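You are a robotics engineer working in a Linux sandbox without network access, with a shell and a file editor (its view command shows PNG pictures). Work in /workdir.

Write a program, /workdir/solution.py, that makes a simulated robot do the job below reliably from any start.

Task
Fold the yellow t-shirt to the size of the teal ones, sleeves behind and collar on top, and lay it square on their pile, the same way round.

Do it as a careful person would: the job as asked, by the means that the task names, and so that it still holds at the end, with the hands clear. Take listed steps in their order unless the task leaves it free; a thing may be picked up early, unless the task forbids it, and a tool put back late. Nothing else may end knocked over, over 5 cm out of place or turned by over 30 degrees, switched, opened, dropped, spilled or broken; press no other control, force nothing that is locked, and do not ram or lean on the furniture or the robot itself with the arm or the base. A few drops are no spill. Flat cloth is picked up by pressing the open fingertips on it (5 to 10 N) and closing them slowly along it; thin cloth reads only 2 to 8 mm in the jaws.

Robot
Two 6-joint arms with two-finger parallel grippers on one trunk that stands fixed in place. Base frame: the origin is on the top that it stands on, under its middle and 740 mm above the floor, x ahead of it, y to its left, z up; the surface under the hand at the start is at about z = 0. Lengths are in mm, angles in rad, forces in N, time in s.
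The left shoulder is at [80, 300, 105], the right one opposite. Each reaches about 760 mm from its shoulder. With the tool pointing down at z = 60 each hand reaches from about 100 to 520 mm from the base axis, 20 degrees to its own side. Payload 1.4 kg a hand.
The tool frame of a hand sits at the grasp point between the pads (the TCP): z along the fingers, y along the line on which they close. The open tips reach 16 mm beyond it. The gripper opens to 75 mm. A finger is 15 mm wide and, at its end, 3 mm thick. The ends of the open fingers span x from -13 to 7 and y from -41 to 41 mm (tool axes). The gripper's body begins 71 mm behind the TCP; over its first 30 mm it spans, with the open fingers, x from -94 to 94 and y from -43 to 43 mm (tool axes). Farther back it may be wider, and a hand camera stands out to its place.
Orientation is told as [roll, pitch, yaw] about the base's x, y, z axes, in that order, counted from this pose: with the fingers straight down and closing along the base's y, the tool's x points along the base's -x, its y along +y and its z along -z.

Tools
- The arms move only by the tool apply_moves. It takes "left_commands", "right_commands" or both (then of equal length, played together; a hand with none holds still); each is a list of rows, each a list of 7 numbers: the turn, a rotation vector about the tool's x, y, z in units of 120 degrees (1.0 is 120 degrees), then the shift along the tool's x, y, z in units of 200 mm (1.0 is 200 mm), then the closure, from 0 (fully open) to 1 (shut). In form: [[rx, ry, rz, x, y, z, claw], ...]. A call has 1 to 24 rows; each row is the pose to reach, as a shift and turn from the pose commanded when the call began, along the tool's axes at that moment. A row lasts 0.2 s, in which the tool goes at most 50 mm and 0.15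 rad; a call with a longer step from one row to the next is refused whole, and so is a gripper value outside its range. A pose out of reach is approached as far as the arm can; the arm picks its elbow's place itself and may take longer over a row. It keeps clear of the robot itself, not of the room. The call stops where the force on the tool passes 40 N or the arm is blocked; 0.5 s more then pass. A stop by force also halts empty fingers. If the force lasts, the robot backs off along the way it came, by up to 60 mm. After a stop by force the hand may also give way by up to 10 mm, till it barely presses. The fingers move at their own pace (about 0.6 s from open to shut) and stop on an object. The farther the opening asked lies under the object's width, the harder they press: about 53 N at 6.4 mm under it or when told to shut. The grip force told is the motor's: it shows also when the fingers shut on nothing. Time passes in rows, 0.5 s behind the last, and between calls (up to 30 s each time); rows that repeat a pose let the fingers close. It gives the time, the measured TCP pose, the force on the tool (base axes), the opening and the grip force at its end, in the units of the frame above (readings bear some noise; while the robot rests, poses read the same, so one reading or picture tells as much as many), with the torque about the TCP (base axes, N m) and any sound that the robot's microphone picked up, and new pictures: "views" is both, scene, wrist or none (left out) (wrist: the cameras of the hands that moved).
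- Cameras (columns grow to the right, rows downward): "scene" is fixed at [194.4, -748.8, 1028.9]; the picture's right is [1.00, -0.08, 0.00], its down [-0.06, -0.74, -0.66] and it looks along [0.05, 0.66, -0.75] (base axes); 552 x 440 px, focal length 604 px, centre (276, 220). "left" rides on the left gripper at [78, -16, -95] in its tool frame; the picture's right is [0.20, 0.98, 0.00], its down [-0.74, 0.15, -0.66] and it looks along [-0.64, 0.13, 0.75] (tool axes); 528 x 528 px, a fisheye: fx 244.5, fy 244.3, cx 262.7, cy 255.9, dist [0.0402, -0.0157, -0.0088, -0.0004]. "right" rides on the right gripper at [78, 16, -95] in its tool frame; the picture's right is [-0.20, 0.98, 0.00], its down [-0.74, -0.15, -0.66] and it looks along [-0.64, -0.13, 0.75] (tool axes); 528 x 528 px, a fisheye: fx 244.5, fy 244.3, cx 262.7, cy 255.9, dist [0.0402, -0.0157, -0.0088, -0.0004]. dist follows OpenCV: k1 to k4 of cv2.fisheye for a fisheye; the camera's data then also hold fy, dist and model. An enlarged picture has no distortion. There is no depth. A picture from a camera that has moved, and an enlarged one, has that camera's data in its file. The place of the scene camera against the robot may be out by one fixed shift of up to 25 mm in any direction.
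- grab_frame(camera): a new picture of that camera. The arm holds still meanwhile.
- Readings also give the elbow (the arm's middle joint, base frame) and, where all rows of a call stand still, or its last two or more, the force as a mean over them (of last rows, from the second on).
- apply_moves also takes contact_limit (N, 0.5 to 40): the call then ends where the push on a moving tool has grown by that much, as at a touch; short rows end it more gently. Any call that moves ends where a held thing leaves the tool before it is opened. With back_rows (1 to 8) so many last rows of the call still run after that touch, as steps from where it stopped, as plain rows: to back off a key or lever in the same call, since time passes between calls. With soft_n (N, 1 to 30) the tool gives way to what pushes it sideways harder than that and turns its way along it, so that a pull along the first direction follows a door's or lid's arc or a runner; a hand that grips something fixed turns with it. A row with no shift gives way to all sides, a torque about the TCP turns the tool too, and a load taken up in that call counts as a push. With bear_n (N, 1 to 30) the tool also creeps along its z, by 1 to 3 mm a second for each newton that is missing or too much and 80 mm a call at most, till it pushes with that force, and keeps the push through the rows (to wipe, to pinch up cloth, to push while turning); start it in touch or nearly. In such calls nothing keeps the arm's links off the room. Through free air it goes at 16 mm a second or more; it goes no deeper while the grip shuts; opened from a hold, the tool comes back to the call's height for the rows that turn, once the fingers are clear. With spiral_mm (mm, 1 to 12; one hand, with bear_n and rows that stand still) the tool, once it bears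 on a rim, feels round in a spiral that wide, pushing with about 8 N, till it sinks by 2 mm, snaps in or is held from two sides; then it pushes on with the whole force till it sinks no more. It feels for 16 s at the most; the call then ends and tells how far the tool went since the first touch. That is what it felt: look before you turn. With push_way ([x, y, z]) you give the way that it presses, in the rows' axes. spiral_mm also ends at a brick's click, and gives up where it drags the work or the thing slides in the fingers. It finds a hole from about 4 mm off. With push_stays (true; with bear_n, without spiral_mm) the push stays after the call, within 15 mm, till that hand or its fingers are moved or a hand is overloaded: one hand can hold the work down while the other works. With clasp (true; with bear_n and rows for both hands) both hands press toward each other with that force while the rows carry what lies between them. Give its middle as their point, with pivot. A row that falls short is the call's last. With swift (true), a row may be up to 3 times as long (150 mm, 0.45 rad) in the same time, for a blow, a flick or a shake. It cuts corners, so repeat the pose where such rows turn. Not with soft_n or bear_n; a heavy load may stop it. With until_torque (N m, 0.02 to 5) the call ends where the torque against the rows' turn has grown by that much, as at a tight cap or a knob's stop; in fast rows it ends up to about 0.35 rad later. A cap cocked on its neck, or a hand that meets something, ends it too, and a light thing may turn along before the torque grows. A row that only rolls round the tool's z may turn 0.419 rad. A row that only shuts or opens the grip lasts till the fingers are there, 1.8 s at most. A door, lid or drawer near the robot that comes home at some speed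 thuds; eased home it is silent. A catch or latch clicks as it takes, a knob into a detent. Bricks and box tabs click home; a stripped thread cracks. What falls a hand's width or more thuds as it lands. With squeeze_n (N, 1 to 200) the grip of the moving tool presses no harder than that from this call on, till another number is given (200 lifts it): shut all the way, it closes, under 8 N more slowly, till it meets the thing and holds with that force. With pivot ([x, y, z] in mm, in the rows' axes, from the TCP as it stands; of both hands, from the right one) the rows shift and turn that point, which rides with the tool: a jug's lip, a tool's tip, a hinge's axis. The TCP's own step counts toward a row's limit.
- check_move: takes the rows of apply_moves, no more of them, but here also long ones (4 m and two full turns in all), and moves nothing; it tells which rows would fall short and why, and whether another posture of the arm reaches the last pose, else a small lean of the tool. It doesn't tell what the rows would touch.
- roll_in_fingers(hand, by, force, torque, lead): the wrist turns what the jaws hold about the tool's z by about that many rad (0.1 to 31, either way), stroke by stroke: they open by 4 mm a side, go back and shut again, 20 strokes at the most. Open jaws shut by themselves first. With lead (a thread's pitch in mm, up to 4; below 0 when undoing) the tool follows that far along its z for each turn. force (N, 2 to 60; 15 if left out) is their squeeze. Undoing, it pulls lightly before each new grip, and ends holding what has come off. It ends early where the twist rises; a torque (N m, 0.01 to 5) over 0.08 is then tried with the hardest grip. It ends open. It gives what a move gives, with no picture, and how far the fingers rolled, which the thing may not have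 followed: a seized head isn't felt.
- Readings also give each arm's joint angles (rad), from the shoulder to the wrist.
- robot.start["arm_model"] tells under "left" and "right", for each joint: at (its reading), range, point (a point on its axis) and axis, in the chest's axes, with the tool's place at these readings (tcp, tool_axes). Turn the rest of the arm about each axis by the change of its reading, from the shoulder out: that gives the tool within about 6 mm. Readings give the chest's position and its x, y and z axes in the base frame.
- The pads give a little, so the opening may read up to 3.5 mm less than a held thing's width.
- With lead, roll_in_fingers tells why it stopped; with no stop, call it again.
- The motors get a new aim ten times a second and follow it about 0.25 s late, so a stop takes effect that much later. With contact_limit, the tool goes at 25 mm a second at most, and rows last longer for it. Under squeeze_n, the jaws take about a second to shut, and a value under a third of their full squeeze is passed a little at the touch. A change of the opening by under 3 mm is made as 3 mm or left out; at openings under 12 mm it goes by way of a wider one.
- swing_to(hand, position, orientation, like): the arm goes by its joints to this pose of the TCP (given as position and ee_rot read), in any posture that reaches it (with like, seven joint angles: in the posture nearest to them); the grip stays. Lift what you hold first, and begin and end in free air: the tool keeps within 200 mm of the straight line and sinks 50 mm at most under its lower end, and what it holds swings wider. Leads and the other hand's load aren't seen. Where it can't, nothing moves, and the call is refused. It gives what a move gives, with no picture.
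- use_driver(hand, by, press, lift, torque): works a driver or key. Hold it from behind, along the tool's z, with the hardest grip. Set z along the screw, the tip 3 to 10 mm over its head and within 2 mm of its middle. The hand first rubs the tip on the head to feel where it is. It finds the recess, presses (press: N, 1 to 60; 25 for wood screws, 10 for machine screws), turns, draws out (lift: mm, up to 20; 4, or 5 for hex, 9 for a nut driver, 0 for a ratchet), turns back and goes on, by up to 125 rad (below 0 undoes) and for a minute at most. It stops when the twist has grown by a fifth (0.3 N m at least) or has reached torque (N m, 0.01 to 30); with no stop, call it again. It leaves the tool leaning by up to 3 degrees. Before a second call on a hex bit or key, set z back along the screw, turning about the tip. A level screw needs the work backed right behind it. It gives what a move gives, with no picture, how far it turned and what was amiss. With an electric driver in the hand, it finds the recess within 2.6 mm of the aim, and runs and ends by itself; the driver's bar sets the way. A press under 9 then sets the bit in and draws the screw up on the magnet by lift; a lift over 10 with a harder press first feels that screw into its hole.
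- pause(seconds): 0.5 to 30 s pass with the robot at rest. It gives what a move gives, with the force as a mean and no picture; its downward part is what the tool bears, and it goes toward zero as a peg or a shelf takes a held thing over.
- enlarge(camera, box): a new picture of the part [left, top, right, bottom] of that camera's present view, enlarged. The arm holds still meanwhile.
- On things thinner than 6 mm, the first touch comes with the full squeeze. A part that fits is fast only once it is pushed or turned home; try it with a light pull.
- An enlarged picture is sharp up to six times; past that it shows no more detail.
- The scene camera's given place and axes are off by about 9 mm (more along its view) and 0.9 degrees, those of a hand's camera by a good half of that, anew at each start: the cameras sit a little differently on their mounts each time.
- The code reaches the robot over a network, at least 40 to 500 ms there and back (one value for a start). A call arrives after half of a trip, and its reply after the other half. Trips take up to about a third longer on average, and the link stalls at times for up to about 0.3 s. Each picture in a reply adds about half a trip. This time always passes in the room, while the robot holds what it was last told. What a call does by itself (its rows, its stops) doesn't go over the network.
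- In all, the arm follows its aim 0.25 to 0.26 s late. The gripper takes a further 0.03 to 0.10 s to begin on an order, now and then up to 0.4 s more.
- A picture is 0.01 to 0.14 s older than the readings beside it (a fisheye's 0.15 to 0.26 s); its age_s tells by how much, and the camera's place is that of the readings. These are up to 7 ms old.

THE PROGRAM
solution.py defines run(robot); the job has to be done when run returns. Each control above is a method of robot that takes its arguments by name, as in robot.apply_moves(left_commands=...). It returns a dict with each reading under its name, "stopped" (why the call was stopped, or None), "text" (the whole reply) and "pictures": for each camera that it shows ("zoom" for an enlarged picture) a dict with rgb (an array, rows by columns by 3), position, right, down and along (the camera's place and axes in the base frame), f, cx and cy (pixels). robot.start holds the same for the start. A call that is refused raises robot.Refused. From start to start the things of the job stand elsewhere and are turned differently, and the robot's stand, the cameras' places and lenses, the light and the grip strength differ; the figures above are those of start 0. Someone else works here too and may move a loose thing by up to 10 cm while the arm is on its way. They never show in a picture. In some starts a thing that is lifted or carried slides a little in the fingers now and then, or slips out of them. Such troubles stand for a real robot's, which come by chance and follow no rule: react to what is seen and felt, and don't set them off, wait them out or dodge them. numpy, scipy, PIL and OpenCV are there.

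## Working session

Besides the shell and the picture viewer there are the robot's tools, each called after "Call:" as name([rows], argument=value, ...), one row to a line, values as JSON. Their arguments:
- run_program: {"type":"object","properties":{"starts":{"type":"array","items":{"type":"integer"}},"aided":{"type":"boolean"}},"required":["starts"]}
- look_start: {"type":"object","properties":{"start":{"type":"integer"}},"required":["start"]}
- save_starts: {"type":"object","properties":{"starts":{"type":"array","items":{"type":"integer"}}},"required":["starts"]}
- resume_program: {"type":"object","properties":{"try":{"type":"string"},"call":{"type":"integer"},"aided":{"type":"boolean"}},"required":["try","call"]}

Start 0 reads:
time: 0.0
left_position: [398.9, 295.9, 109.8]
left_ee_rot: [-0.007, 0.014, 0.0]
left_contact_force: [-0.3, -0.3, -0.7]
left_moment: [-0.01, -0.01, -0.02]
left_gripper_width: 75.2
left_grip_force: 0.1
left_joint angles: [0.007, 0.447, 0.0, 1.339, 1.368, 1.564, 0.007]
left_elbow: [193.9, 299.1, 343.0]
right_position: [398.4, -296.3, 119.3]
right_ee_rot: [0.007, 0.028, -0.002]
right_contact_force: [0.1, -0.8, -0.7]
right_moment: [0.01, -0.02, -0.04]
right_gripper_width: 75.2
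right_grip_force: 0.0
right_joint angles: [0.005, 0.463, 0.0, 1.281, 1.426, 1.562, 0.009]
right_elbow: [197.9, -299.2, 341.1]
chest position: [0.1, -0.1, 105.0]
chest axes: [[1.0, 0.0, 0.0], [0.0, 1.0, 0.0], [0.0, 0.0, 1.0]]
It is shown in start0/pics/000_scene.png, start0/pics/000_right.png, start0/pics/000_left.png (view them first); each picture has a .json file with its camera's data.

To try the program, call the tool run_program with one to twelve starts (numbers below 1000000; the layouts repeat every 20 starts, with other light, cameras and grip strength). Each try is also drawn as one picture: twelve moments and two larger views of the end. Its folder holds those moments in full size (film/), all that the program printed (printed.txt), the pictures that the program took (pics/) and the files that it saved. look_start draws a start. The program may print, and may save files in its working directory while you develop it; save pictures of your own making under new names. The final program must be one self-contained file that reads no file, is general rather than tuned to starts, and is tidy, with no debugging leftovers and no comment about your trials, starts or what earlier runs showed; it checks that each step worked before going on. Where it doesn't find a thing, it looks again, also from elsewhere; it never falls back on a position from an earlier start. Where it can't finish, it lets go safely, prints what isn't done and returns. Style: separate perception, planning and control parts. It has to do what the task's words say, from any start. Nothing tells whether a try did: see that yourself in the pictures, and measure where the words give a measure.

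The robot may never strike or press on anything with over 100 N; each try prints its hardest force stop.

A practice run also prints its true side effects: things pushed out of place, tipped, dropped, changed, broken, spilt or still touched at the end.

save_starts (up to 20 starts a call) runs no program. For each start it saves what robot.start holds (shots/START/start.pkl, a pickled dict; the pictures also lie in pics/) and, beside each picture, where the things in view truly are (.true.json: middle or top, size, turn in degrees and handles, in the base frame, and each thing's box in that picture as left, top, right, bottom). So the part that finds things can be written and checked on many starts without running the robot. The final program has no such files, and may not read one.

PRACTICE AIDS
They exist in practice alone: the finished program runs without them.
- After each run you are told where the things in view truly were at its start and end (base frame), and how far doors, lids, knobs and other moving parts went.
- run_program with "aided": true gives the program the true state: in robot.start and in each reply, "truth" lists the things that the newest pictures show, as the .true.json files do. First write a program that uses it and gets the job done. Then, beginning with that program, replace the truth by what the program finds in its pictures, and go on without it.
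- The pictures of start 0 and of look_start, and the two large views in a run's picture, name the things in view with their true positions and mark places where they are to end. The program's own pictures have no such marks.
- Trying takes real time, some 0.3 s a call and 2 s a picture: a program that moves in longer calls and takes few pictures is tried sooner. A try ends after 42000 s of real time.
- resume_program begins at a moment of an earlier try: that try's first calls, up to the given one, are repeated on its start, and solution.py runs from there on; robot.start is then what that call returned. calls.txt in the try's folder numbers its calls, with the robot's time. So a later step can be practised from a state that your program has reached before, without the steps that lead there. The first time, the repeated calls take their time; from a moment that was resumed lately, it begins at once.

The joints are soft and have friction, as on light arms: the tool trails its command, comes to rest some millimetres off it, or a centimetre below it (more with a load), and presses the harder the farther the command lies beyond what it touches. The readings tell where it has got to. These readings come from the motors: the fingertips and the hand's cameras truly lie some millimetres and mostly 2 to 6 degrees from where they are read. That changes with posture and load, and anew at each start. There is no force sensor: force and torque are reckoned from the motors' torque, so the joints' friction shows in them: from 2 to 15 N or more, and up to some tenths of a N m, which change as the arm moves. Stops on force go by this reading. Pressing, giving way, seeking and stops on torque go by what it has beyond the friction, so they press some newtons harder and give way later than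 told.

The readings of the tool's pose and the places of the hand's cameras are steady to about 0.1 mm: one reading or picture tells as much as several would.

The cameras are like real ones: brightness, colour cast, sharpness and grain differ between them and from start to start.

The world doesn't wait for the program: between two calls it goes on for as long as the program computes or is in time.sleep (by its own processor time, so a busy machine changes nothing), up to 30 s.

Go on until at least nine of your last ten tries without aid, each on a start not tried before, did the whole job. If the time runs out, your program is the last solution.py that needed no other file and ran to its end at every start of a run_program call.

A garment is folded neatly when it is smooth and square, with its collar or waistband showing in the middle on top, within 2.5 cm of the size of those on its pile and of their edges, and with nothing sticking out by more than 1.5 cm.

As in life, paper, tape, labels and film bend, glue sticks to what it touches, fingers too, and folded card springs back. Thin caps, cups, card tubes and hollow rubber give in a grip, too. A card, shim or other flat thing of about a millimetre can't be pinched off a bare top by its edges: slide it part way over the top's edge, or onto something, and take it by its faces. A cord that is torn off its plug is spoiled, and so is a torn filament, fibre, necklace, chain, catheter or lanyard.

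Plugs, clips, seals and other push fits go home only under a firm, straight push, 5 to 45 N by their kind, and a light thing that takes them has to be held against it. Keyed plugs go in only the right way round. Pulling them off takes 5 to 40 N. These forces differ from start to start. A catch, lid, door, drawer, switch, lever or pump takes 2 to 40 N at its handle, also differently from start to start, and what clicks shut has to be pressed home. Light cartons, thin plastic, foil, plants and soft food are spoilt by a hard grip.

```bash
cd /workdir; ls -laR . | head -50; cat start0/pics/*.json; nproc; free -g; python3 -V; pip list 2>/dev/null | head -50
```

```text
.:
total 16
drwxr-xr-x  4 agent agent 4096 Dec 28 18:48 .
drwxr-xr-x 22 root  root  4096 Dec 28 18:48 ..
drwxr-xr-x  2 agent agent 4096 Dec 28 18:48 pics
drwxr-xr-x  3 agent agent 4096 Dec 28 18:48 start0

./pics:
total 8
drwxr-xr-x 2 agent agent 4096 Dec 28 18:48 .
drwxr-xr-x 4 agent agent 4096 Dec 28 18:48 ..

./start0:
total 12
drwxr-xr-x 3 agent agent 4096 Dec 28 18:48 .
drwxr-xr-x 4 agent agent 4096 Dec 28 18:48 ..
drwxr-xr-x 2 agent agent 4096 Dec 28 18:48 pics

./start0/pics:
total 968
drwxr-xr-x 2 agent agent   4096 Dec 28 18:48 .
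drwxr-xr-x 3 agent agent   4096 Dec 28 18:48 ..
-rw-r--r-- 1 agent agent    273 Jan  1  1970 000_left.json
-rw-r--r-- 1 agent agent 289500 Jan  1  1970 000_left.png
-rw-r--r-- 1 agent agent    273 Jan  1  1970 000_right.json
-rw-r--r-- 1 agent agent 354053 Jan  1  1970 000_right.png
-rw-r--r-- 1 agent agent    195 Jan  1  1970 000_scene.json
-rw-r--r-- 1 agent agent 323506 Jan  1  1970 000_scene.png
{"position": [323.2, 280.5, 206.5], "right": [-0.204, 0.9789, -0.0033], "down": [0.7469, 0.1578, 0.6458], "along": [0.6327, 0.1293, -0.7634], "f": 244.5, "cx": 262.7, "cy": 255.9, "fy": 244.3, "dist": [0.0402, -0.0157, -0.0088, -0.0004], "model": "fisheye", "age_s": 0.185}{"position": [323.6, -280.7, 216.4], "right": [0.2039, 0.979, 0.0023], "down": [0.7564, -0.159, 0.6345], "along": [0.6216, -0.1277, -0.7729], "f": 244.5, "cx": 262.7, "cy": 255.9, "fy": 244.3, "dist": [0.0402, -0.0157, -0.0088, -0.0004], "model": "fisheye", "age_s": 0.179}{"position": [194.4, -748.8, 1028.9], "right": [0.997, -0.0769, 0.0], "down": [-0.0575, -0.745, -0.6646], "along": [0.0511, 0.6626, -0.7472], "f": 604.4, "cx": 276.0, "cy": 220.0, "age_s": 0.111}2
               total        used        free      shared  buff/cache   available
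Mem:               3           0           3           0           0           3
Swap:              0           0           0
Python 3.13.15
```

View /workdir/start0/pics/000_scene.png

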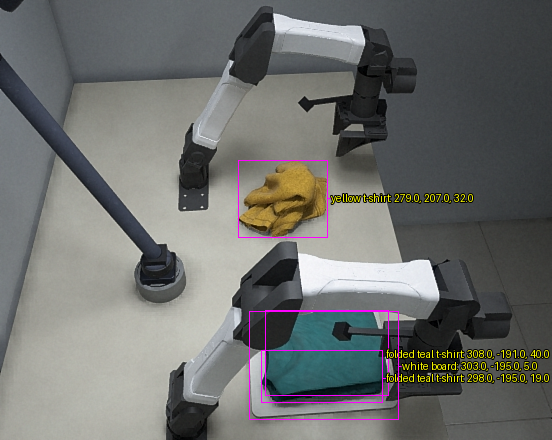

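View /workdir/start0/pics/000_right.png

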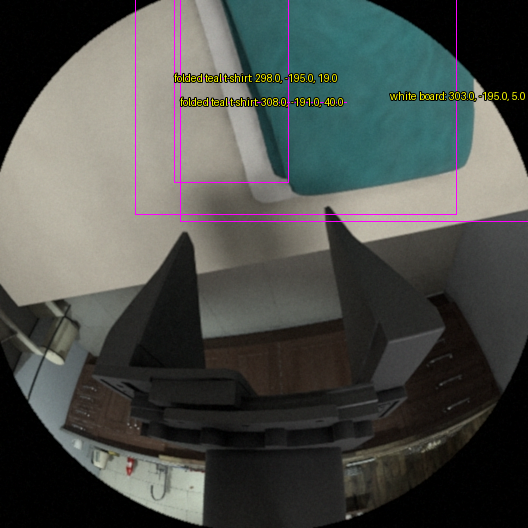

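View /workdir/start0/pics/000_left.png

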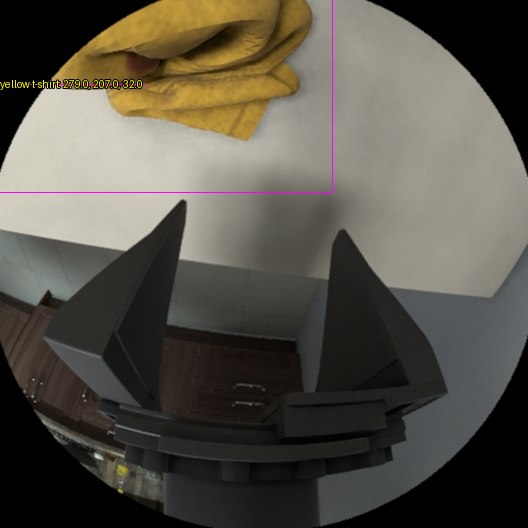

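Call:
save_starts(starts=[0,1,2,3,4,5,6,7,8,9,10,11,12,13,14,15,16,17,18,19])

```text
shots/0: start.pkl, pics/000_scene.true.json, pics/000_right.true.json, pics/000_left.true.json
shots/1: start.pkl, pics/000_scene.true.json, pics/000_right.true.json, pics/000_left.true.json
shots/2: start.pkl, pics/000_scene.true.json, pics/000_right.true.json, pics/000_left.true.json
shots/3: start.pkl, pics/000_scene.true.json, pics/000_right.true.json, pics/000_left.true.json
shots/4: start.pkl, pics/000_scene.true.json, pics/000_right.true.json, pics/000_left.true.json
shots/5: start.pkl, pics/000_scene.true.json, pics/000_right.true.json, pics/000_left.true.json
shots/6: start.pkl, pics/000_scene.true.json, pics/000_right.true.json, pics/000_left.true.json
shots/7: start.pkl, pics/000_scene.true.json, pics/000_right.true.json, pics/000_left.true.json
shots/8: start.pkl, pics/000_scene.true.json, pics/000_right.true.json, pics/000_left.true.json
shots/9: start.pkl, pics/000_scene.true.json, pics/000_right.true.json, pics/000_left.true.json
shots/10: start.pkl, pics/000_scene.true.json, pics/000_right.true.json, pics/000_left.true.json
shots/11: start.pkl, pics/000_scene.true.json, pics/000_right.true.json, pics/000_left.true.json
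shots/12: start.pkl, pics/000_scene.true.json, pics/000_right.true.json, pics/000_left.true.json
shots/13: start.pkl, pics/000_scene.true.json, pics/000_right.true.json, pics/000_left.true.json
shots/14: start.pkl, pics/000_scene.true.json, pics/000_right.true.json, pics/000_left.true.json
shots/15: start.pkl, pics/000_scene.true.json, pics/000_right.true.json, pics/000_left.true.json
shots/16: start.pkl, pics/000_scene.true.json, pics/000_right.true.json, pics/000_left.true.json
shots/17: start.pkl, pics/000_scene.true.json, pics/000_right.true.json, pics/000_left.true.json
shots/18: start.pkl, pics/000_scene.true.json, pics/000_right.true.json, pics/000_left.true.json
shots/19: start.pkl, pics/000_scene.true.json, pics/000_right.true.json, pics/000_left.true.json
```

Call:
look_start(start=1)

```text
time: 0.0
left_position: [396.4, 296.6, 113.2]
left_ee_rot: [-0.005, 0.024, 0.002]
left_contact_force: [-0.3, 0.4, 0.7]
left_moment: [0.04, 0.0, -0.03]
left_gripper_width: 75.0
left_grip_force: 0.0
left_joint angles: [0.007, 0.449, 0.0, 1.325, 1.393, 1.566, 0.009]
left_elbow: [193.9, 298.9, 343.0]
right_position: [396.1, -297.1, 121.2]
right_ee_rot: [0.007, 0.039, 0.018]
right_contact_force: [0.8, 0.4, 0.3]
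right_moment: [0.02, 0.01, 0.02]
right_gripper_width: 75.0
right_grip_force: 0.2
right_joint angles: [0.007, 0.463, 0.0, 1.278, 1.44, 1.564, -0.01]
right_elbow: [197.8, -299.0, 340.9]
chest position: [-0.0, 0.1, 104.9]
chest axes: [[1.0, 0.0, 0.0], [0.0, 1.0, 0.0], [0.0, 0.0, 1.0]]
pictures: runs/002_start1/pics/000_scene.png, runs/002_start1/pics/000_right.png, runs/002_start1/pics/000_left.png
```

View /workdir/pics/m0.png

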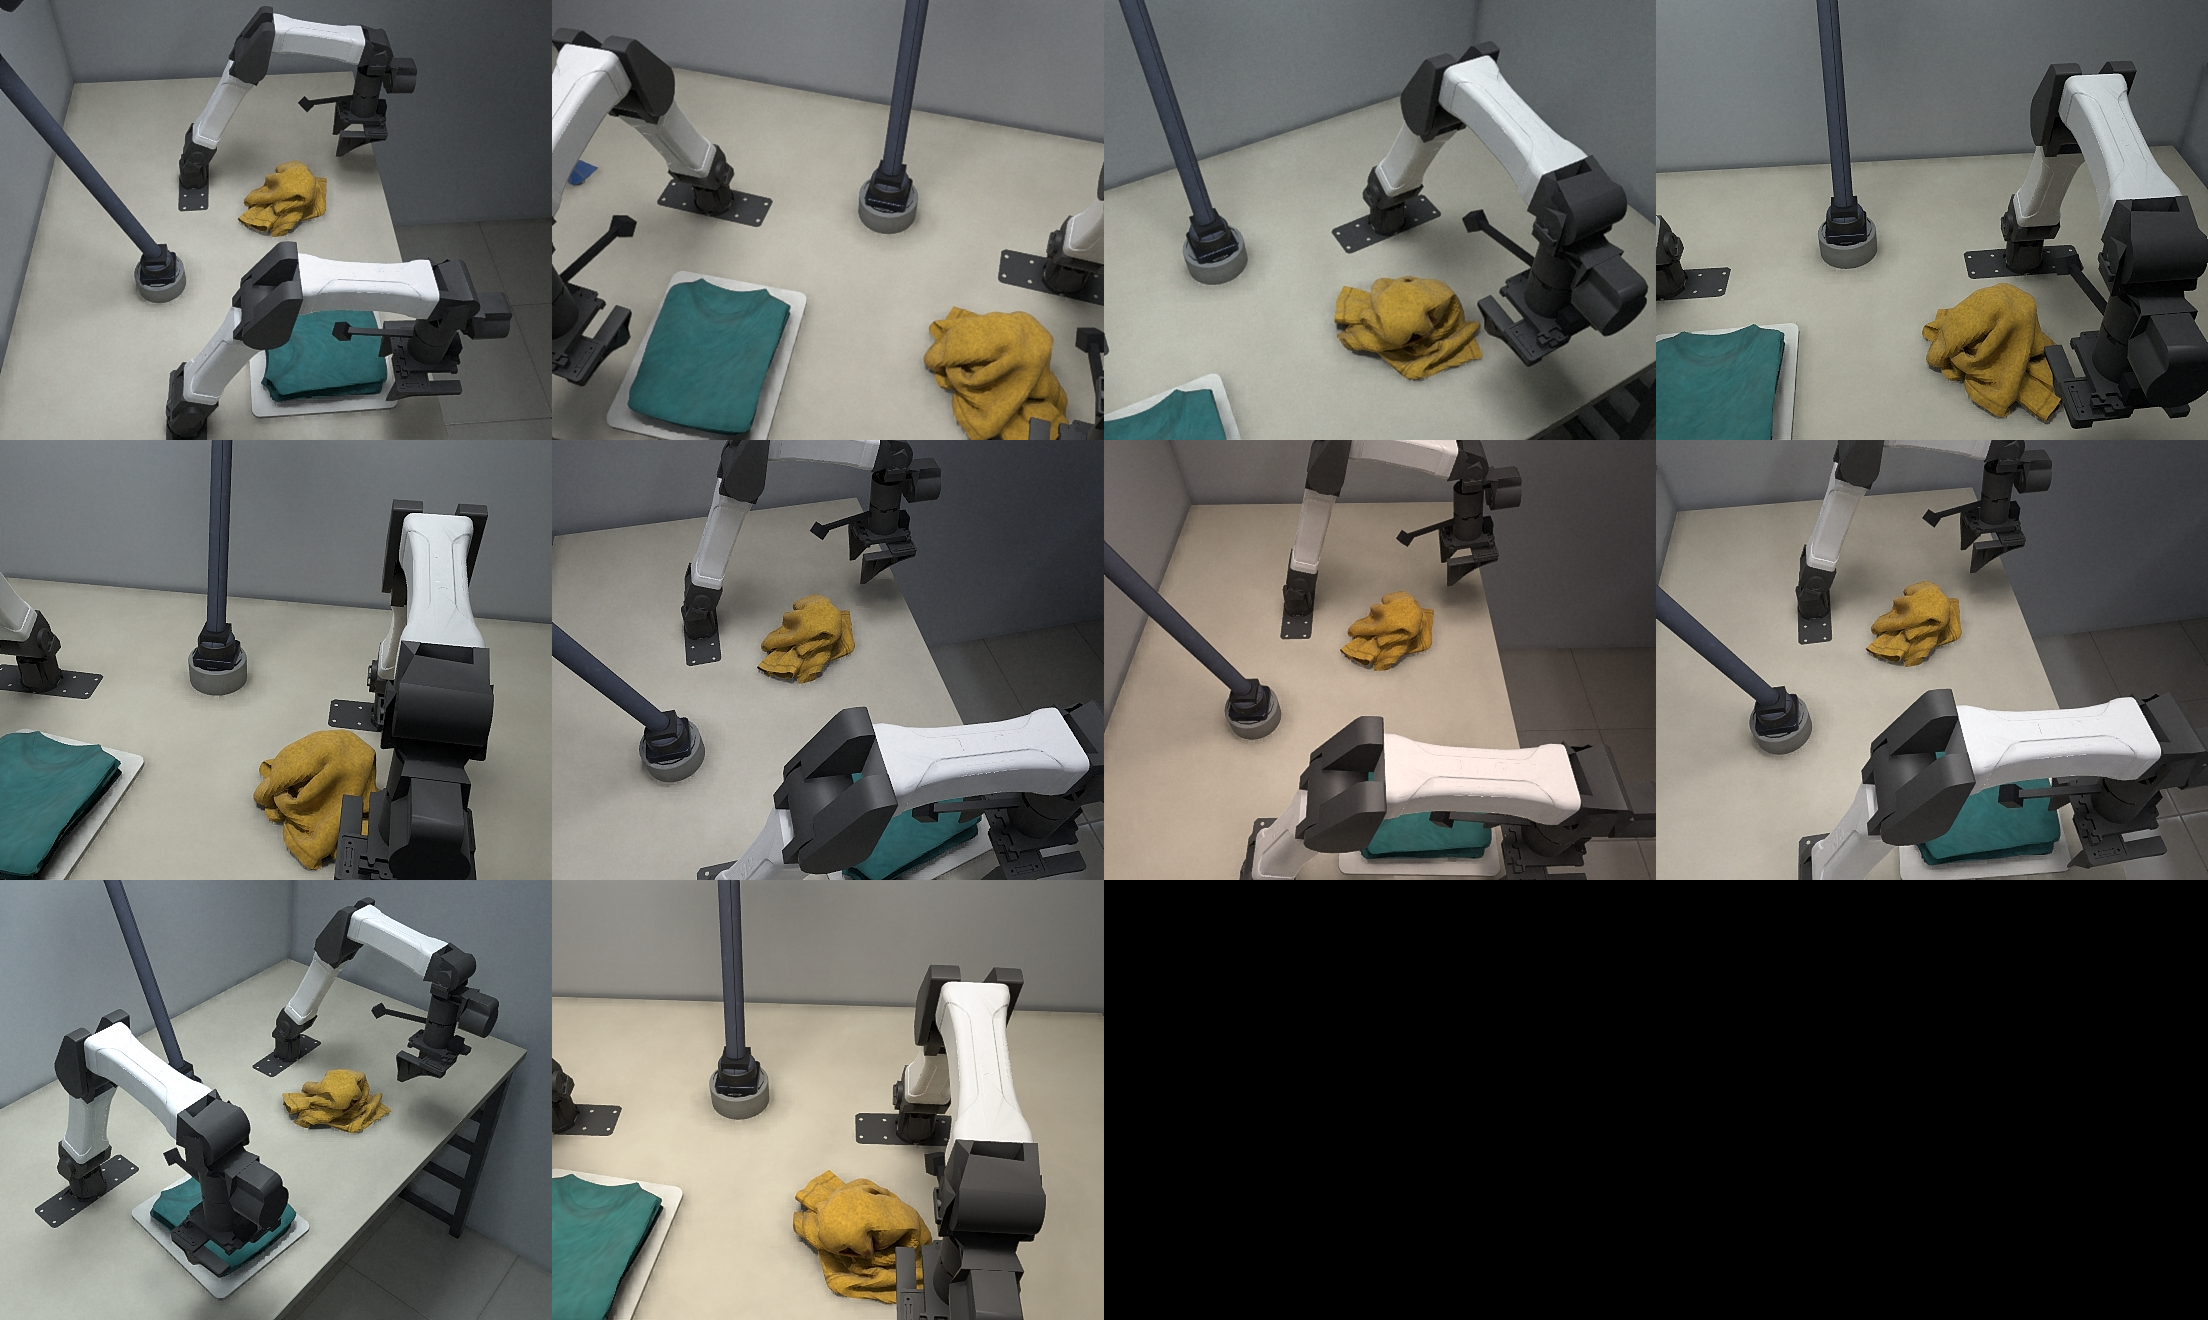

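View /workdir/pics/m1.png

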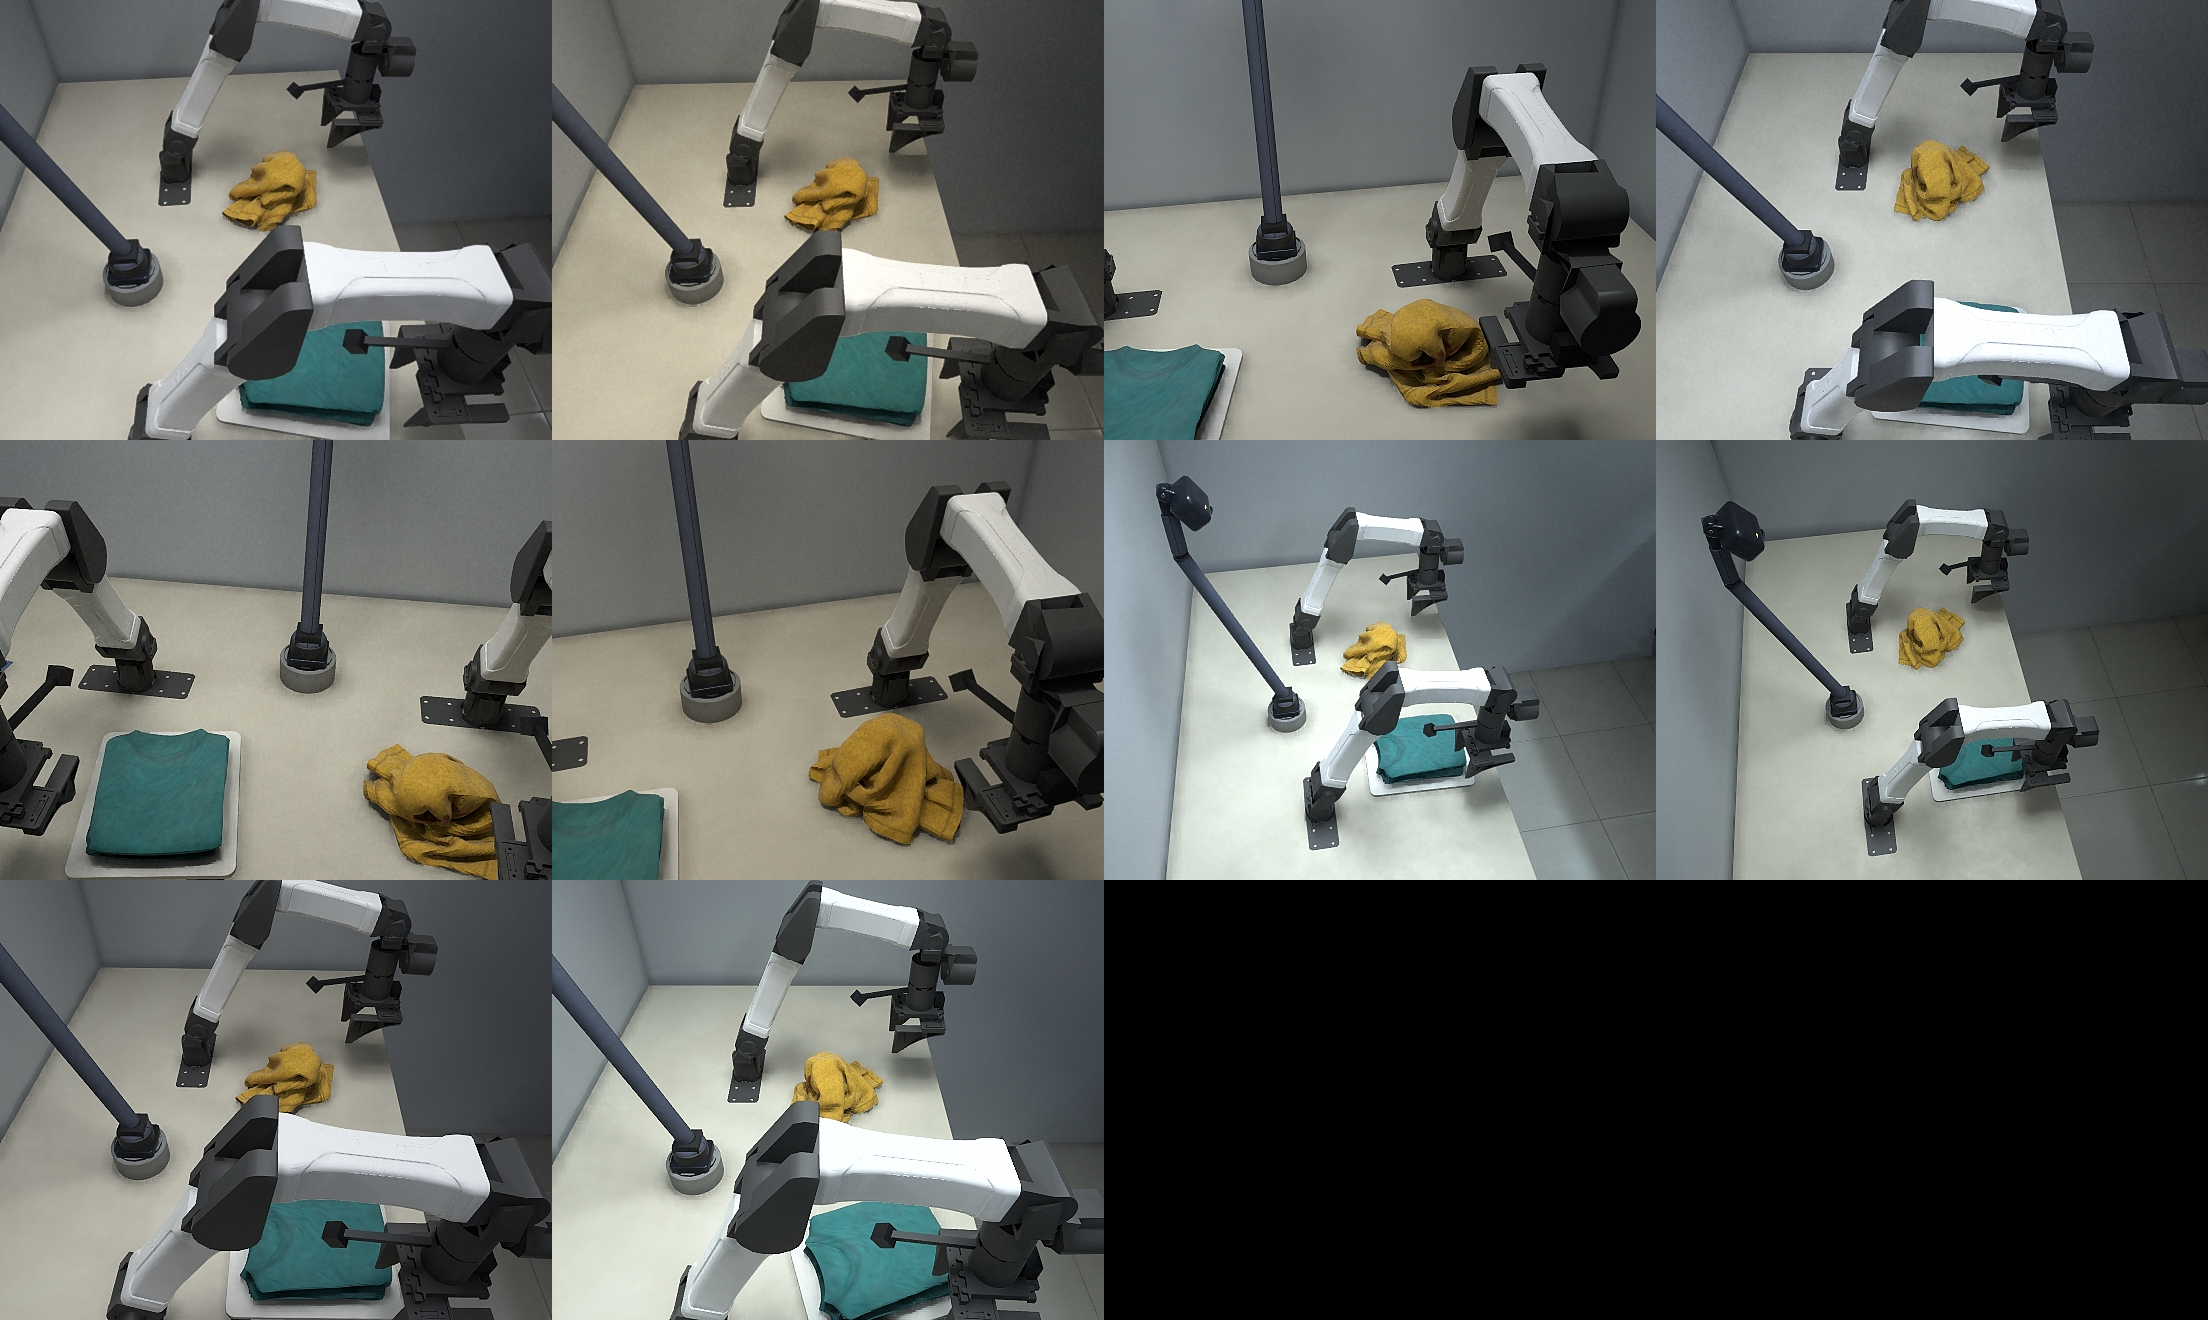

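```bash
mkdir -p /workdir/dev; cd /workdir; cat > solution.py <<'EOF'
import time, os, numpy as np
from scipy.spatial.transform import Rotation as Rot
R0=np.diag([-1.,1,-1])
def run(robot):
    print(os.getcwd(), os.listdir('.'))
    def T(name,**k):
        t=time.time(); r=getattr(robot,name)(**k); print(name,'real',round(time.time()-t,2)); print(r['text']); return r
    def rows(dp,rv,n,c=0):
        return [list(np.array(rv)*(i+1)/n/2.0944)+list(np.array(dp)*(i+1)/n/200)+[c] for i in range(n)]
    r=T('check_move',left_commands=rows([0,0,-300],[0,0,0],6))
    r=T('apply_moves',left_commands=rows([100,0,-280],[0,-0.7,0],10),right_commands=rows([100,0,-280],[0,-0.7,0],10),views='both')
    r=T('pause',seconds=2)
    r=T('enlarge',camera='scene',box=[220,140,350,250])
    r=T('enlarge',camera='left',box=[150,20,380,250])
    print({k:v for k,v in r['pictures']['zoom'].items() if k!='rgb'}, r['pictures']['zoom']['rgb'].shape)
    r=T('grab_frame',camera='left')
EOF
```

```text
(no output)
```

Call:
run_program(starts=[0], aided=true)

```text
start 0: the program ran to its end; ended at 8 s after 6 calls; force stops 0; side effects: none; picture: runs/003_start0/film.png
truly, at the start (base frame, mm): yellow t-shirt middle [279.0, 207.0, 32.0], its own corners (two of the hem, then the upper outer ends) [[275.0, 286.0, 1.0], [283.0, 214.0, 1.0], [181.0, 158.0, 1.0], [356.0, 262.0, 1.0]], the middle of its top edge [257.0, 123.0, 5.0], 20% lying open; folded teal t-shirt middle [308.0, -191.0, 40.0], turned 91.0 degrees; folded teal t-shirt middle [298.0, -195.0, 19.0], turned 89.0 degrees; white board middle [303.0, -195.0, 5.0], turned 90.0 degrees
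truly, at the end (base frame, mm): yellow t-shirt middle [279.0, 207.0, 32.0], its own corners (two of the hem, then the upper outer ends) [[275.0, 286.0, 1.0], [283.0, 214.0, 1.0], [181.0, 158.0, 1.0], [356.0, 262.0, 1.0]], the middle of its top edge [257.0, 123.0, 5.0], 20% lying open; folded teal t-shirt middle [308.0, -191.0, 40.0], turned 91.0 degrees; folded teal t-shirt middle [298.0, -195.0, 19.0], turned 89.0 degrees; white board middle [303.0, -195.0, 5.0], turned 90.0 degrees
/workdir/runs/003_start0 ['.link', 'solution.py', 'printed.txt', 'pics']
check_move real 1.3
left hand would fall short: row 1, 2, 3, 4, 5, 6 (row 1: joint 4 at its end (1 is at the shoulder); short by 11.0 mm and 0.0 rad; no clear posture reaches the last pose from here)
apply_moves real 9.08
time: 2.3
left_position: [350.7, 296.8, 246.7]
left_ee_rot: [-0.005, -0.333, 0.002]
left_contact_force: [-1.2, 0.9, -3.2]
left_moment: [-0.07, -0.06, -0.06]
left_gripper_width: 75.2
left_grip_force: 0.1
left_joint angles: [0.009, 0.044, 0.0, 1.276, 1.489, 1.571, 0.01]
left_elbow: [90.9, 300.1, 369.1]
right_position: [359.5, -296.5, 239.1]
right_ee_rot: [0.009, -0.274, -0.004]
right_contact_force: [2.5, 0.1, 0.8]
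right_moment: [-0.03, -0.06, 0.02]
right_gripper_width: 75.2
right_grip_force: 0.0
right_joint angles: [0.007, 0.122, 0.0, 1.215, 1.531, 1.566, 0.01]
right_elbow: [112.0, -300.1, 367.0]
right hand out of reach, approached as far as the arm can: row 5 (row 5: joint 4 at its end (1 is at the shoulder); short by 20.0 mm and 0.035 rad)
left joints allow a turn about the tool's z of: [2.094, -2.094]
right joints allow a turn about the tool's z of: [2.094, -2.094]
chest position: [0.1, -0.1, 105.0]
chest axes: [[1.0, 0.0, 0.0], [0.0, 1.0, 0.0], [0.0, 0.0, 1.0]]
pause real 10.31
time: 6.1
left_position: [350.9, 297.4, 246.3]
left_ee_rot: [-0.005, -0.333, 0.002]
left_contact_force: [-0.7, 0.2, -1.7]
left_mean force: [-0.16, -0.01, -0.88]
left_moment: [-0.03, -0.04, 0.03]
left_gripper_width: 75.2
left_grip_force: 0.0
left_joint angles: [0.007, 0.044, 0.0, 1.276, 1.489, 1.567, 0.007]
left_elbow: [90.9, 300.1, 369.1]
right_position: [359.6, -296.5, 239.1]
right_ee_rot: [0.009, -0.274, -0.004]
right_contact_force: [0.3, 0.2, 0.2]
right_mean force: [0.66, -0.05, -0.29]
right_moment: [0.02, -0.01, 0.01]
right_gripper_width: 75.2
right_grip_force: 0.0
right_joint angles: [0.007, 0.122, 0.0, 1.215, 1.529, 1.566, 0.01]
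right_elbow: [112.0, -300.1, 367.0]
chest position: [0.1, -0.1, 105.0]
chest axes: [[1.0, 0.0, 0.0], [0.0, 1.0, 0.0], [0.0, 0.0, 1.0]]
enlarge real 2.36
4.00 times; it has an f, cx and cy of its own
enlarge real 2.56
1.35 times; it has an f, cx and cy of its own
{'position': array([246.4, 281.8, 311.6]), 'right': array([-0.1923,  0.9788, -0.0711]), 'down': array([0.4821, 0.1573, 0.8619]), 'along': array([ 0.8549,  0.1314, -0.502 ]), 'f': 331.0, 'cx': 257.0, 'cy': 535.8, 'age_s': 0.204} (528, 528, 3)
grab_frame real 3.46
taken
```

```bash
cd /workdir; ls -R runs/003_start0 | head -60; cat runs/003_start0/calls.txt; cat runs/003_start0/pics/*zoom*.json
```

```text
runs/003_start0:
calls.txt
film
film.png
pics
printed.txt
solution.py

runs/003_start0/film:
00_0s.png
01_0s.png
02_2s.png
03_2s.png
04_2s.png
05_2s.png
06_7s.png
07_7s.png
08_7s.png
09_7s.png
10_8s.png
11_8s.png

runs/003_start0/pics:
000_left.json
000_left.png
000_right.json
000_right.png
000_scene.json
000_scene.png
002_left.json
002_left.png
002_right.json
002_right.png
002_scene.json
002_scene.png
004_zoom.json
004_zoom.png
005_zoom.json
005_zoom.png
007_left.json
007_left.png
1 0.3 s check_move
2 2.3 s apply_moves
3 6.1 s pause
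4 6.7 s enlarge
5 7.3 s enlarge
6 8.0 s grab_frame
{"position": [194.4, -748.8, 1028.9], "right": [0.997, -0.0769, 0.0], "down": [-0.0575, -0.745, -0.6646], "along": [0.0511, 0.6626, -0.7472], "f": 2417.8, "cx": 240.0, "cy": 320.0, "age_s": 0.121}{"position": [246.4, 281.8, 311.6], "right": [-0.1923, 0.9788, -0.0711], "down": [0.4821, 0.1573, 0.8619], "along": [0.8549, 0.1314, -0.502], "f": 331.0, "cx": 257.0, "cy": 535.8, "age_s": 0.204}
```

View /workdir/runs/003_start0/film.png

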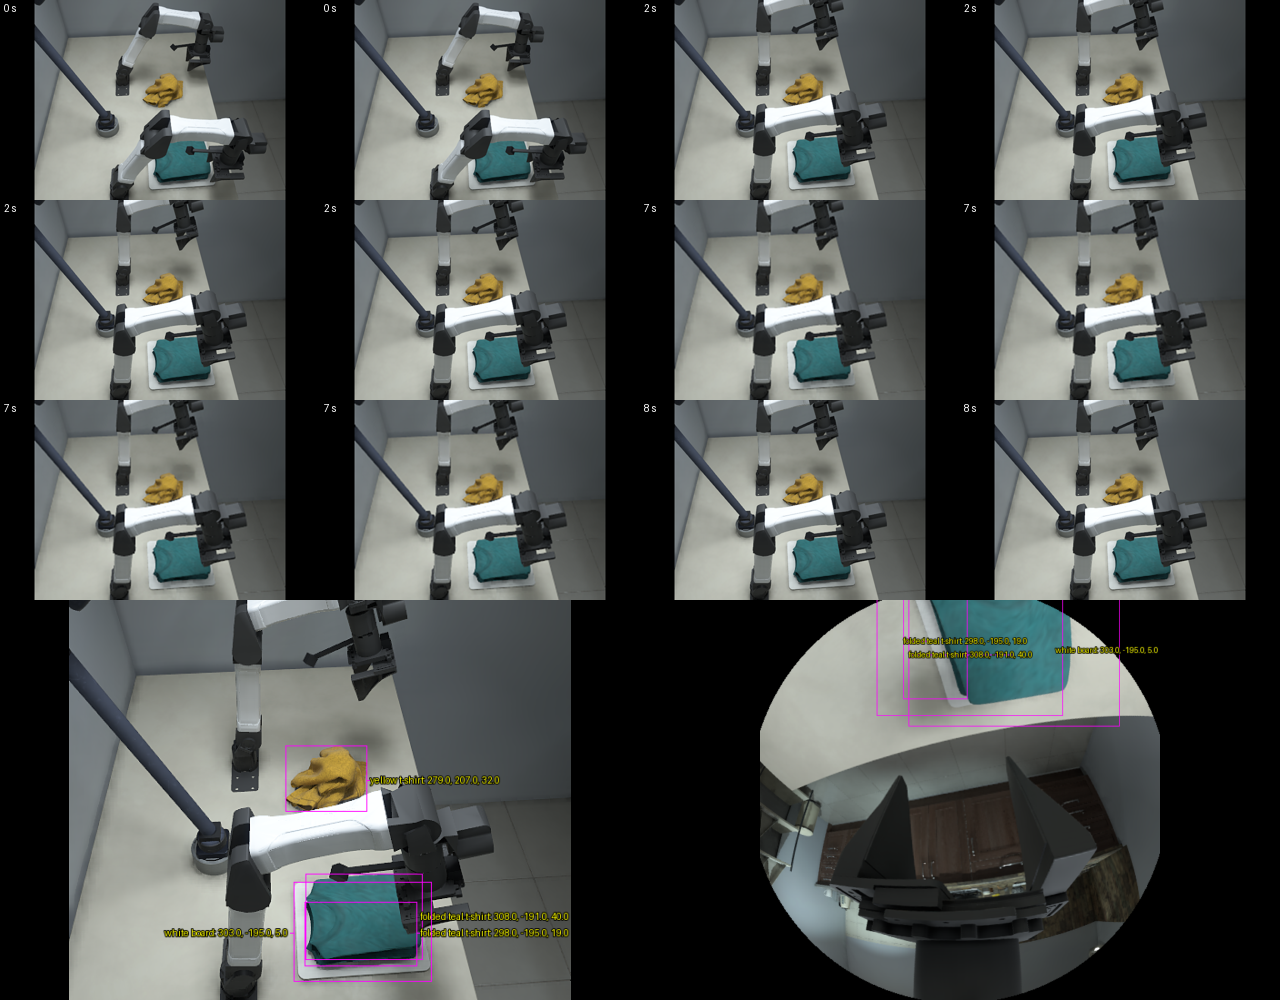

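View /workdir/runs/003_start0/pics/004_zoom.png

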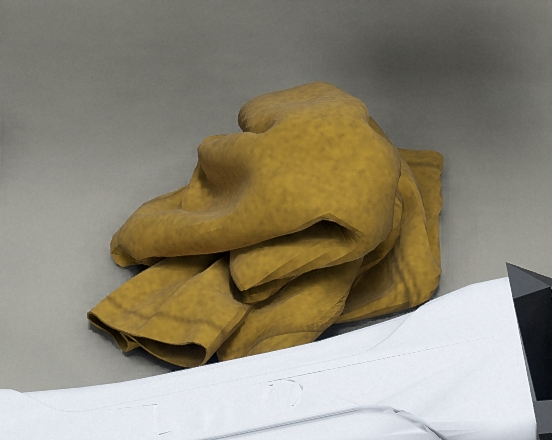

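```bash
cd /workdir/dev; cat > kin.py <<'EOF'
import math
import numpy as np
from scipy.spatial.transform import Rotation as Rot

DOWN = np.diag([-1.0, 1.0, -1.0])


def rot(axis, angle):
    axis = np.asarray(axis, float)
    return Rot.from_rotvec(axis / np.linalg.norm(axis) * angle).as_matrix()


def from_rpy(rpy):
    return Rot.from_euler("xyz", rpy).as_matrix() @ DOWN


def to_rpy(R):
    return Rot.from_matrix(R @ DOWN).as_euler("xyz")


def wrap(a):
    return (a + math.pi) % (2 * math.pi) - math.pi


class Kinematics:
    """Closed-form model of one arm, with its measures taken from the robot's arm model."""

    def __init__(self, model, chest):
        pick = [0, 1, 3, 4, 5, 6]
        pts = np.array(model["point"])[pick] + chest
        axes = np.array(model["axis"])[pick]
        at = np.array(model["at"])[pick]
        self.limits = np.array(model["range"])[pick]
        self.side = -1.0 if axes[0, 2] > 0 else 1.0
        self.base = pts[0, :2]
        self.shoulder_r = np.linalg.norm(pts[1, :2] - self.base)
        self.shoulder_z = pts[1, 2]
        self.upper = np.linalg.norm(pts[2] - pts[1])
        fore = pts[3] - pts[2]
        self.fore = np.linalg.norm(fore)
        self.fore_bend = math.atan2(np.linalg.norm(fore[:2]), fore[2]) - at[1] - at[2]
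        tool = np.array(model["tool_axes"]).T
        self.neck = (pts[4] - pts[3]) @ tool[:, 2]
        wrist = pts[3] + self.neck * tool[:, 2]
        self.hand = tool.T @ (np.array(model["tcp"]) + chest - wrist)
        self.hand[1] = 0.0

    def chain(self, q):
        """Shoulder, elbow, wrist pitch joint, wrist centre, TCP and the tool's axes."""
        s = self.side
        turn = rot([0, 0, 1], -s * q[0])
        out, up = turn[:, 0], np.array([0.0, 0.0, 1.0])
        shoulder = np.append(self.base, self.shoulder_z) + self.shoulder_r * out
        elbow = shoulder + self.upper * (math.sin(q[1]) * out + math.cos(q[1]) * up)
        a = q[1] + q[2] + self.fore_bend
        knuckle = elbow + self.fore * (math.sin(a) * out + math.cos(a) * up)
        frame = turn @ rot([0, 1, 0], q[1] + q[2] + q[3] - math.pi)
        wrist = knuckle - self.neck * frame[:, 2]
        R = frame @ rot([1, 0, 0], s * (q[4] - math.pi / 2)) @ rot([0, 0, 1], s * q[5]) @ DOWN
        return shoulder, elbow, knuckle, wrist, wrist + R @ self.hand, R

    def forward(self, q):
        return self.chain(q)[4:]

    def inverse(self, p, R):
        """Joint angles for a tool pose and their least distance from a limit (below 0: out of reach)."""
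        s = self.side
        w = np.asarray(p) - R @ self.hand
        dx, dy = w[0] - self.base[0], w[1] - self.base[1]
        az = math.atan2(dy, dx)
        c, n = math.cos(az), math.sin(az)
        M = np.array([[c, n, 0], [-n, c, 0], [0, 0, 1]]) @ R @ DOWN
        tilt = math.asin(max(-1.0, min(1.0, -M[1, 2])))
        pitch = math.atan2(M[0, 2], M[2, 2])
        pitch = pitch - 2 * math.pi if pitch > 1.5 else pitch
        roll = math.atan2(M[1, 0], M[1, 1])
        r = math.hypot(dx, dy) + self.neck * math.sin(pitch) - self.shoulder_r
        z = w[2] + self.neck * math.cos(pitch) - self.shoulder_z
        d = math.hypot(r, z)
        short = d - (self.upper + self.fore - 4.0)
        k = (d * d - self.upper ** 2 - self.fore ** 2) / (2 * self.upper * self.fore)
        bend = math.acos(max(-1.0, min(1.0, k)))
        lift = math.atan2(r, z) - math.atan2(self.fore * math.sin(bend), self.upper + self.fore * math.cos(bend))
        elbow = bend - self.fore_bend
        q = np.array([-s * az, lift, elbow, pitch + math.pi - lift - elbow, s * tilt + math.pi / 2, s * roll])
        margin = min((q - self.limits[:, 0]).min(), (self.limits[:, 1] - q).min(), -short / 100.0)
        return q, margin
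EOF
cat > t_kin.py <<'EOF'
import pickle
from kin import *
d=pickle.load(open('../shots/0/start.pkl','rb'))
K={h:Kinematics(d['arm_model'][h],np.array([0,0,105.])) for h in('left','right')}
if __name__=='__main__':
  for h in K:
    k=K[h]; print(vars(k))
    q=np.array(d['arm_model'][h]['at'])[[0,1,3,4,5,6]]
    p,R=k.forward(q); print(p,to_rpy(R),d[h+'_position'],d[h+'_ee_rot'])
    print(k.inverse(p,R),q)
    q=np.array([.5,.3,1.2,.8,.7,1.1]);print(k.inverse(*k.forward(q)))
    # POE check
    m=d['arm_model'][h]; P=np.array(m['tcp']);A=np.array(m['tool_axes']).T
    for j,i in reversed(list(enumerate([0,1,3,4,5,6]))):
        Rj=rot(m['axis'][i],q[j]-m['at'][i]);P=Rj@(P-m['point'][i])+m['point'][i];A=Rj@A
    print(P+[0,0,105],to_rpy(A),k.forward(q)[0],to_rpy(k.forward(q)[1]))
  k=K['left']
  for pitch in (0.3,0,-.3,-.6,-.9,-1.2,-1.57,-2.0):
    print('pitch',pitch)
    for z in (10,50,100,150,200,300,400,500,600,700):
        rs=[r for r in range(0,800,10) if k.inverse([60+r,300,z],from_rpy([0,pitch,0]))[1]>0.03]
        if rs: print('  ',z,rs[0],rs[-1],end=';')
    print()
EOF
python3 t_kin.py
```

```text
{'limits': array([[-2.58309,  3.01942],
       [-1.53589,  2.05949],
       [ 0.03491,  3.05433],
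       [-1.53589,  1.53589],
       [ 0.03491,  3.10669],
       [-2.05949,  2.05949]]), 'side': 1.0, 'base': array([ 60., 300.]), 'shoulder_r': np.float64(20.00099997500125), 'shoulder_z': np.float64(105.0), 'upper': np.float64(264.0285211866324), 'fore': np.float64(252.18838196871798), 'fore_bend': np.float64(-0.24040425228011708), 'neck': np.float64(74.08244000000002), 'hand': array([ 44.00745554,   0.        , 166.22708132])}
[398.97937489 296.01647086 109.81135641] [-0.00653424  0.01331792  0.00018051] [398.9, 295.9, 109.8] [-0.007, 0.014, 0.0]
(array([0.0075 , 0.4468 , 1.33902, 1.36904, 1.56416, 0.00768]), np.float64(0.16685000000000016)) [0.0075  0.4468  1.33902 1.36904 1.56416 0.00768]
(array([0.5, 0.3, 1.2, 0.8, 0.7, 1.1]), np.float64(0.5425434415736408))
[370.94793628 -43.56381904 318.89207401] [-1.12390744  0.11613232  0.1164266 ] [370.90381017 -43.5104486  318.84889769] [-1.12393258  0.11616783  0.11630925]
{'limits': array([[-2.58309,  3.01942],
       [-1.53589,  2.05949],
       [ 0.03491,  3.05433],
       [-1.53589,  1.53589],
       [ 0.03491,  3.10669],
       [-2.05949,  2.05949]]), 'side': -1.0, 'base': array([  60., -300.]), 'shoulder_r': np.float64(20.000249998437518), 'shoulder_z': np.float64(105.0), 'upper': np.float64(263.99170441511984), 'fore': np.float64(252.27790232202264), 'fore_bend': np.float64(-0.2404007813043263), 'neck': np.float64(74.02058000000002), 'hand': array([ 44.06508075,   0.        , 166.31769382])}
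[ 398.59934022 -296.25029889  119.29935534] [ 0.00780547  0.02815949 -0.00174286] [398.4, -296.3, 119.3] [0.007, 0.028, -0.002]
(array([0.00611, 0.46216, 1.2816 , 1.42593, 1.56277, 0.00785]), np.float64(0.10995999999999984)) [0.00611 0.46216 1.2816  1.42593 1.56277 0.00785]
(array([0.5, 0.3, 1.2, 0.8, 0.7, 1.1]), np.float64(0.542614038683169))
[370.92449571  43.57633273 318.79938008] [ 1.12393515  0.11611261 -0.11635863] [370.87626951  43.61207439 318.84930466] [ 1.12393258  0.11616783 -0.11630925]
pitch 0.3
   10 0 370;   50 0 330;   100 60 260;
pitch 0
   10 0 460;   50 10 440;   100 50 400;   150 120 330;
pitch -0.3
   10 20 530;   50 20 520;   100 40 490;   150 80 460;   200 140 410;
pitch -0.6
   10 90 610;   50 60 600;   100 60 570;   150 60 550;   200 80 510;   300 200 400;
pitch -0.9
   10 210 680;   50 150 670;   100 120 650;   150 110 630;   200 110 600;   300 110 520;   400 250 350;
pitch -1.2
   10 320 730;   50 290 730;   100 200 720;   150 170 700;   200 140 680;   300 140 620;   400 140 510;
pitch -1.57
   10 520 760;   50 470 760;   100 350 760;   150 290 760;   200 220 750;   300 170 700;   400 170 640;   500 170 510;
pitch -2.0
   10 690 740;   50 680 750;   100 660 760;   150 630 760;   200 570 760;   300 220 740;   400 170 700;   500 170 640;   600 170 520;
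```

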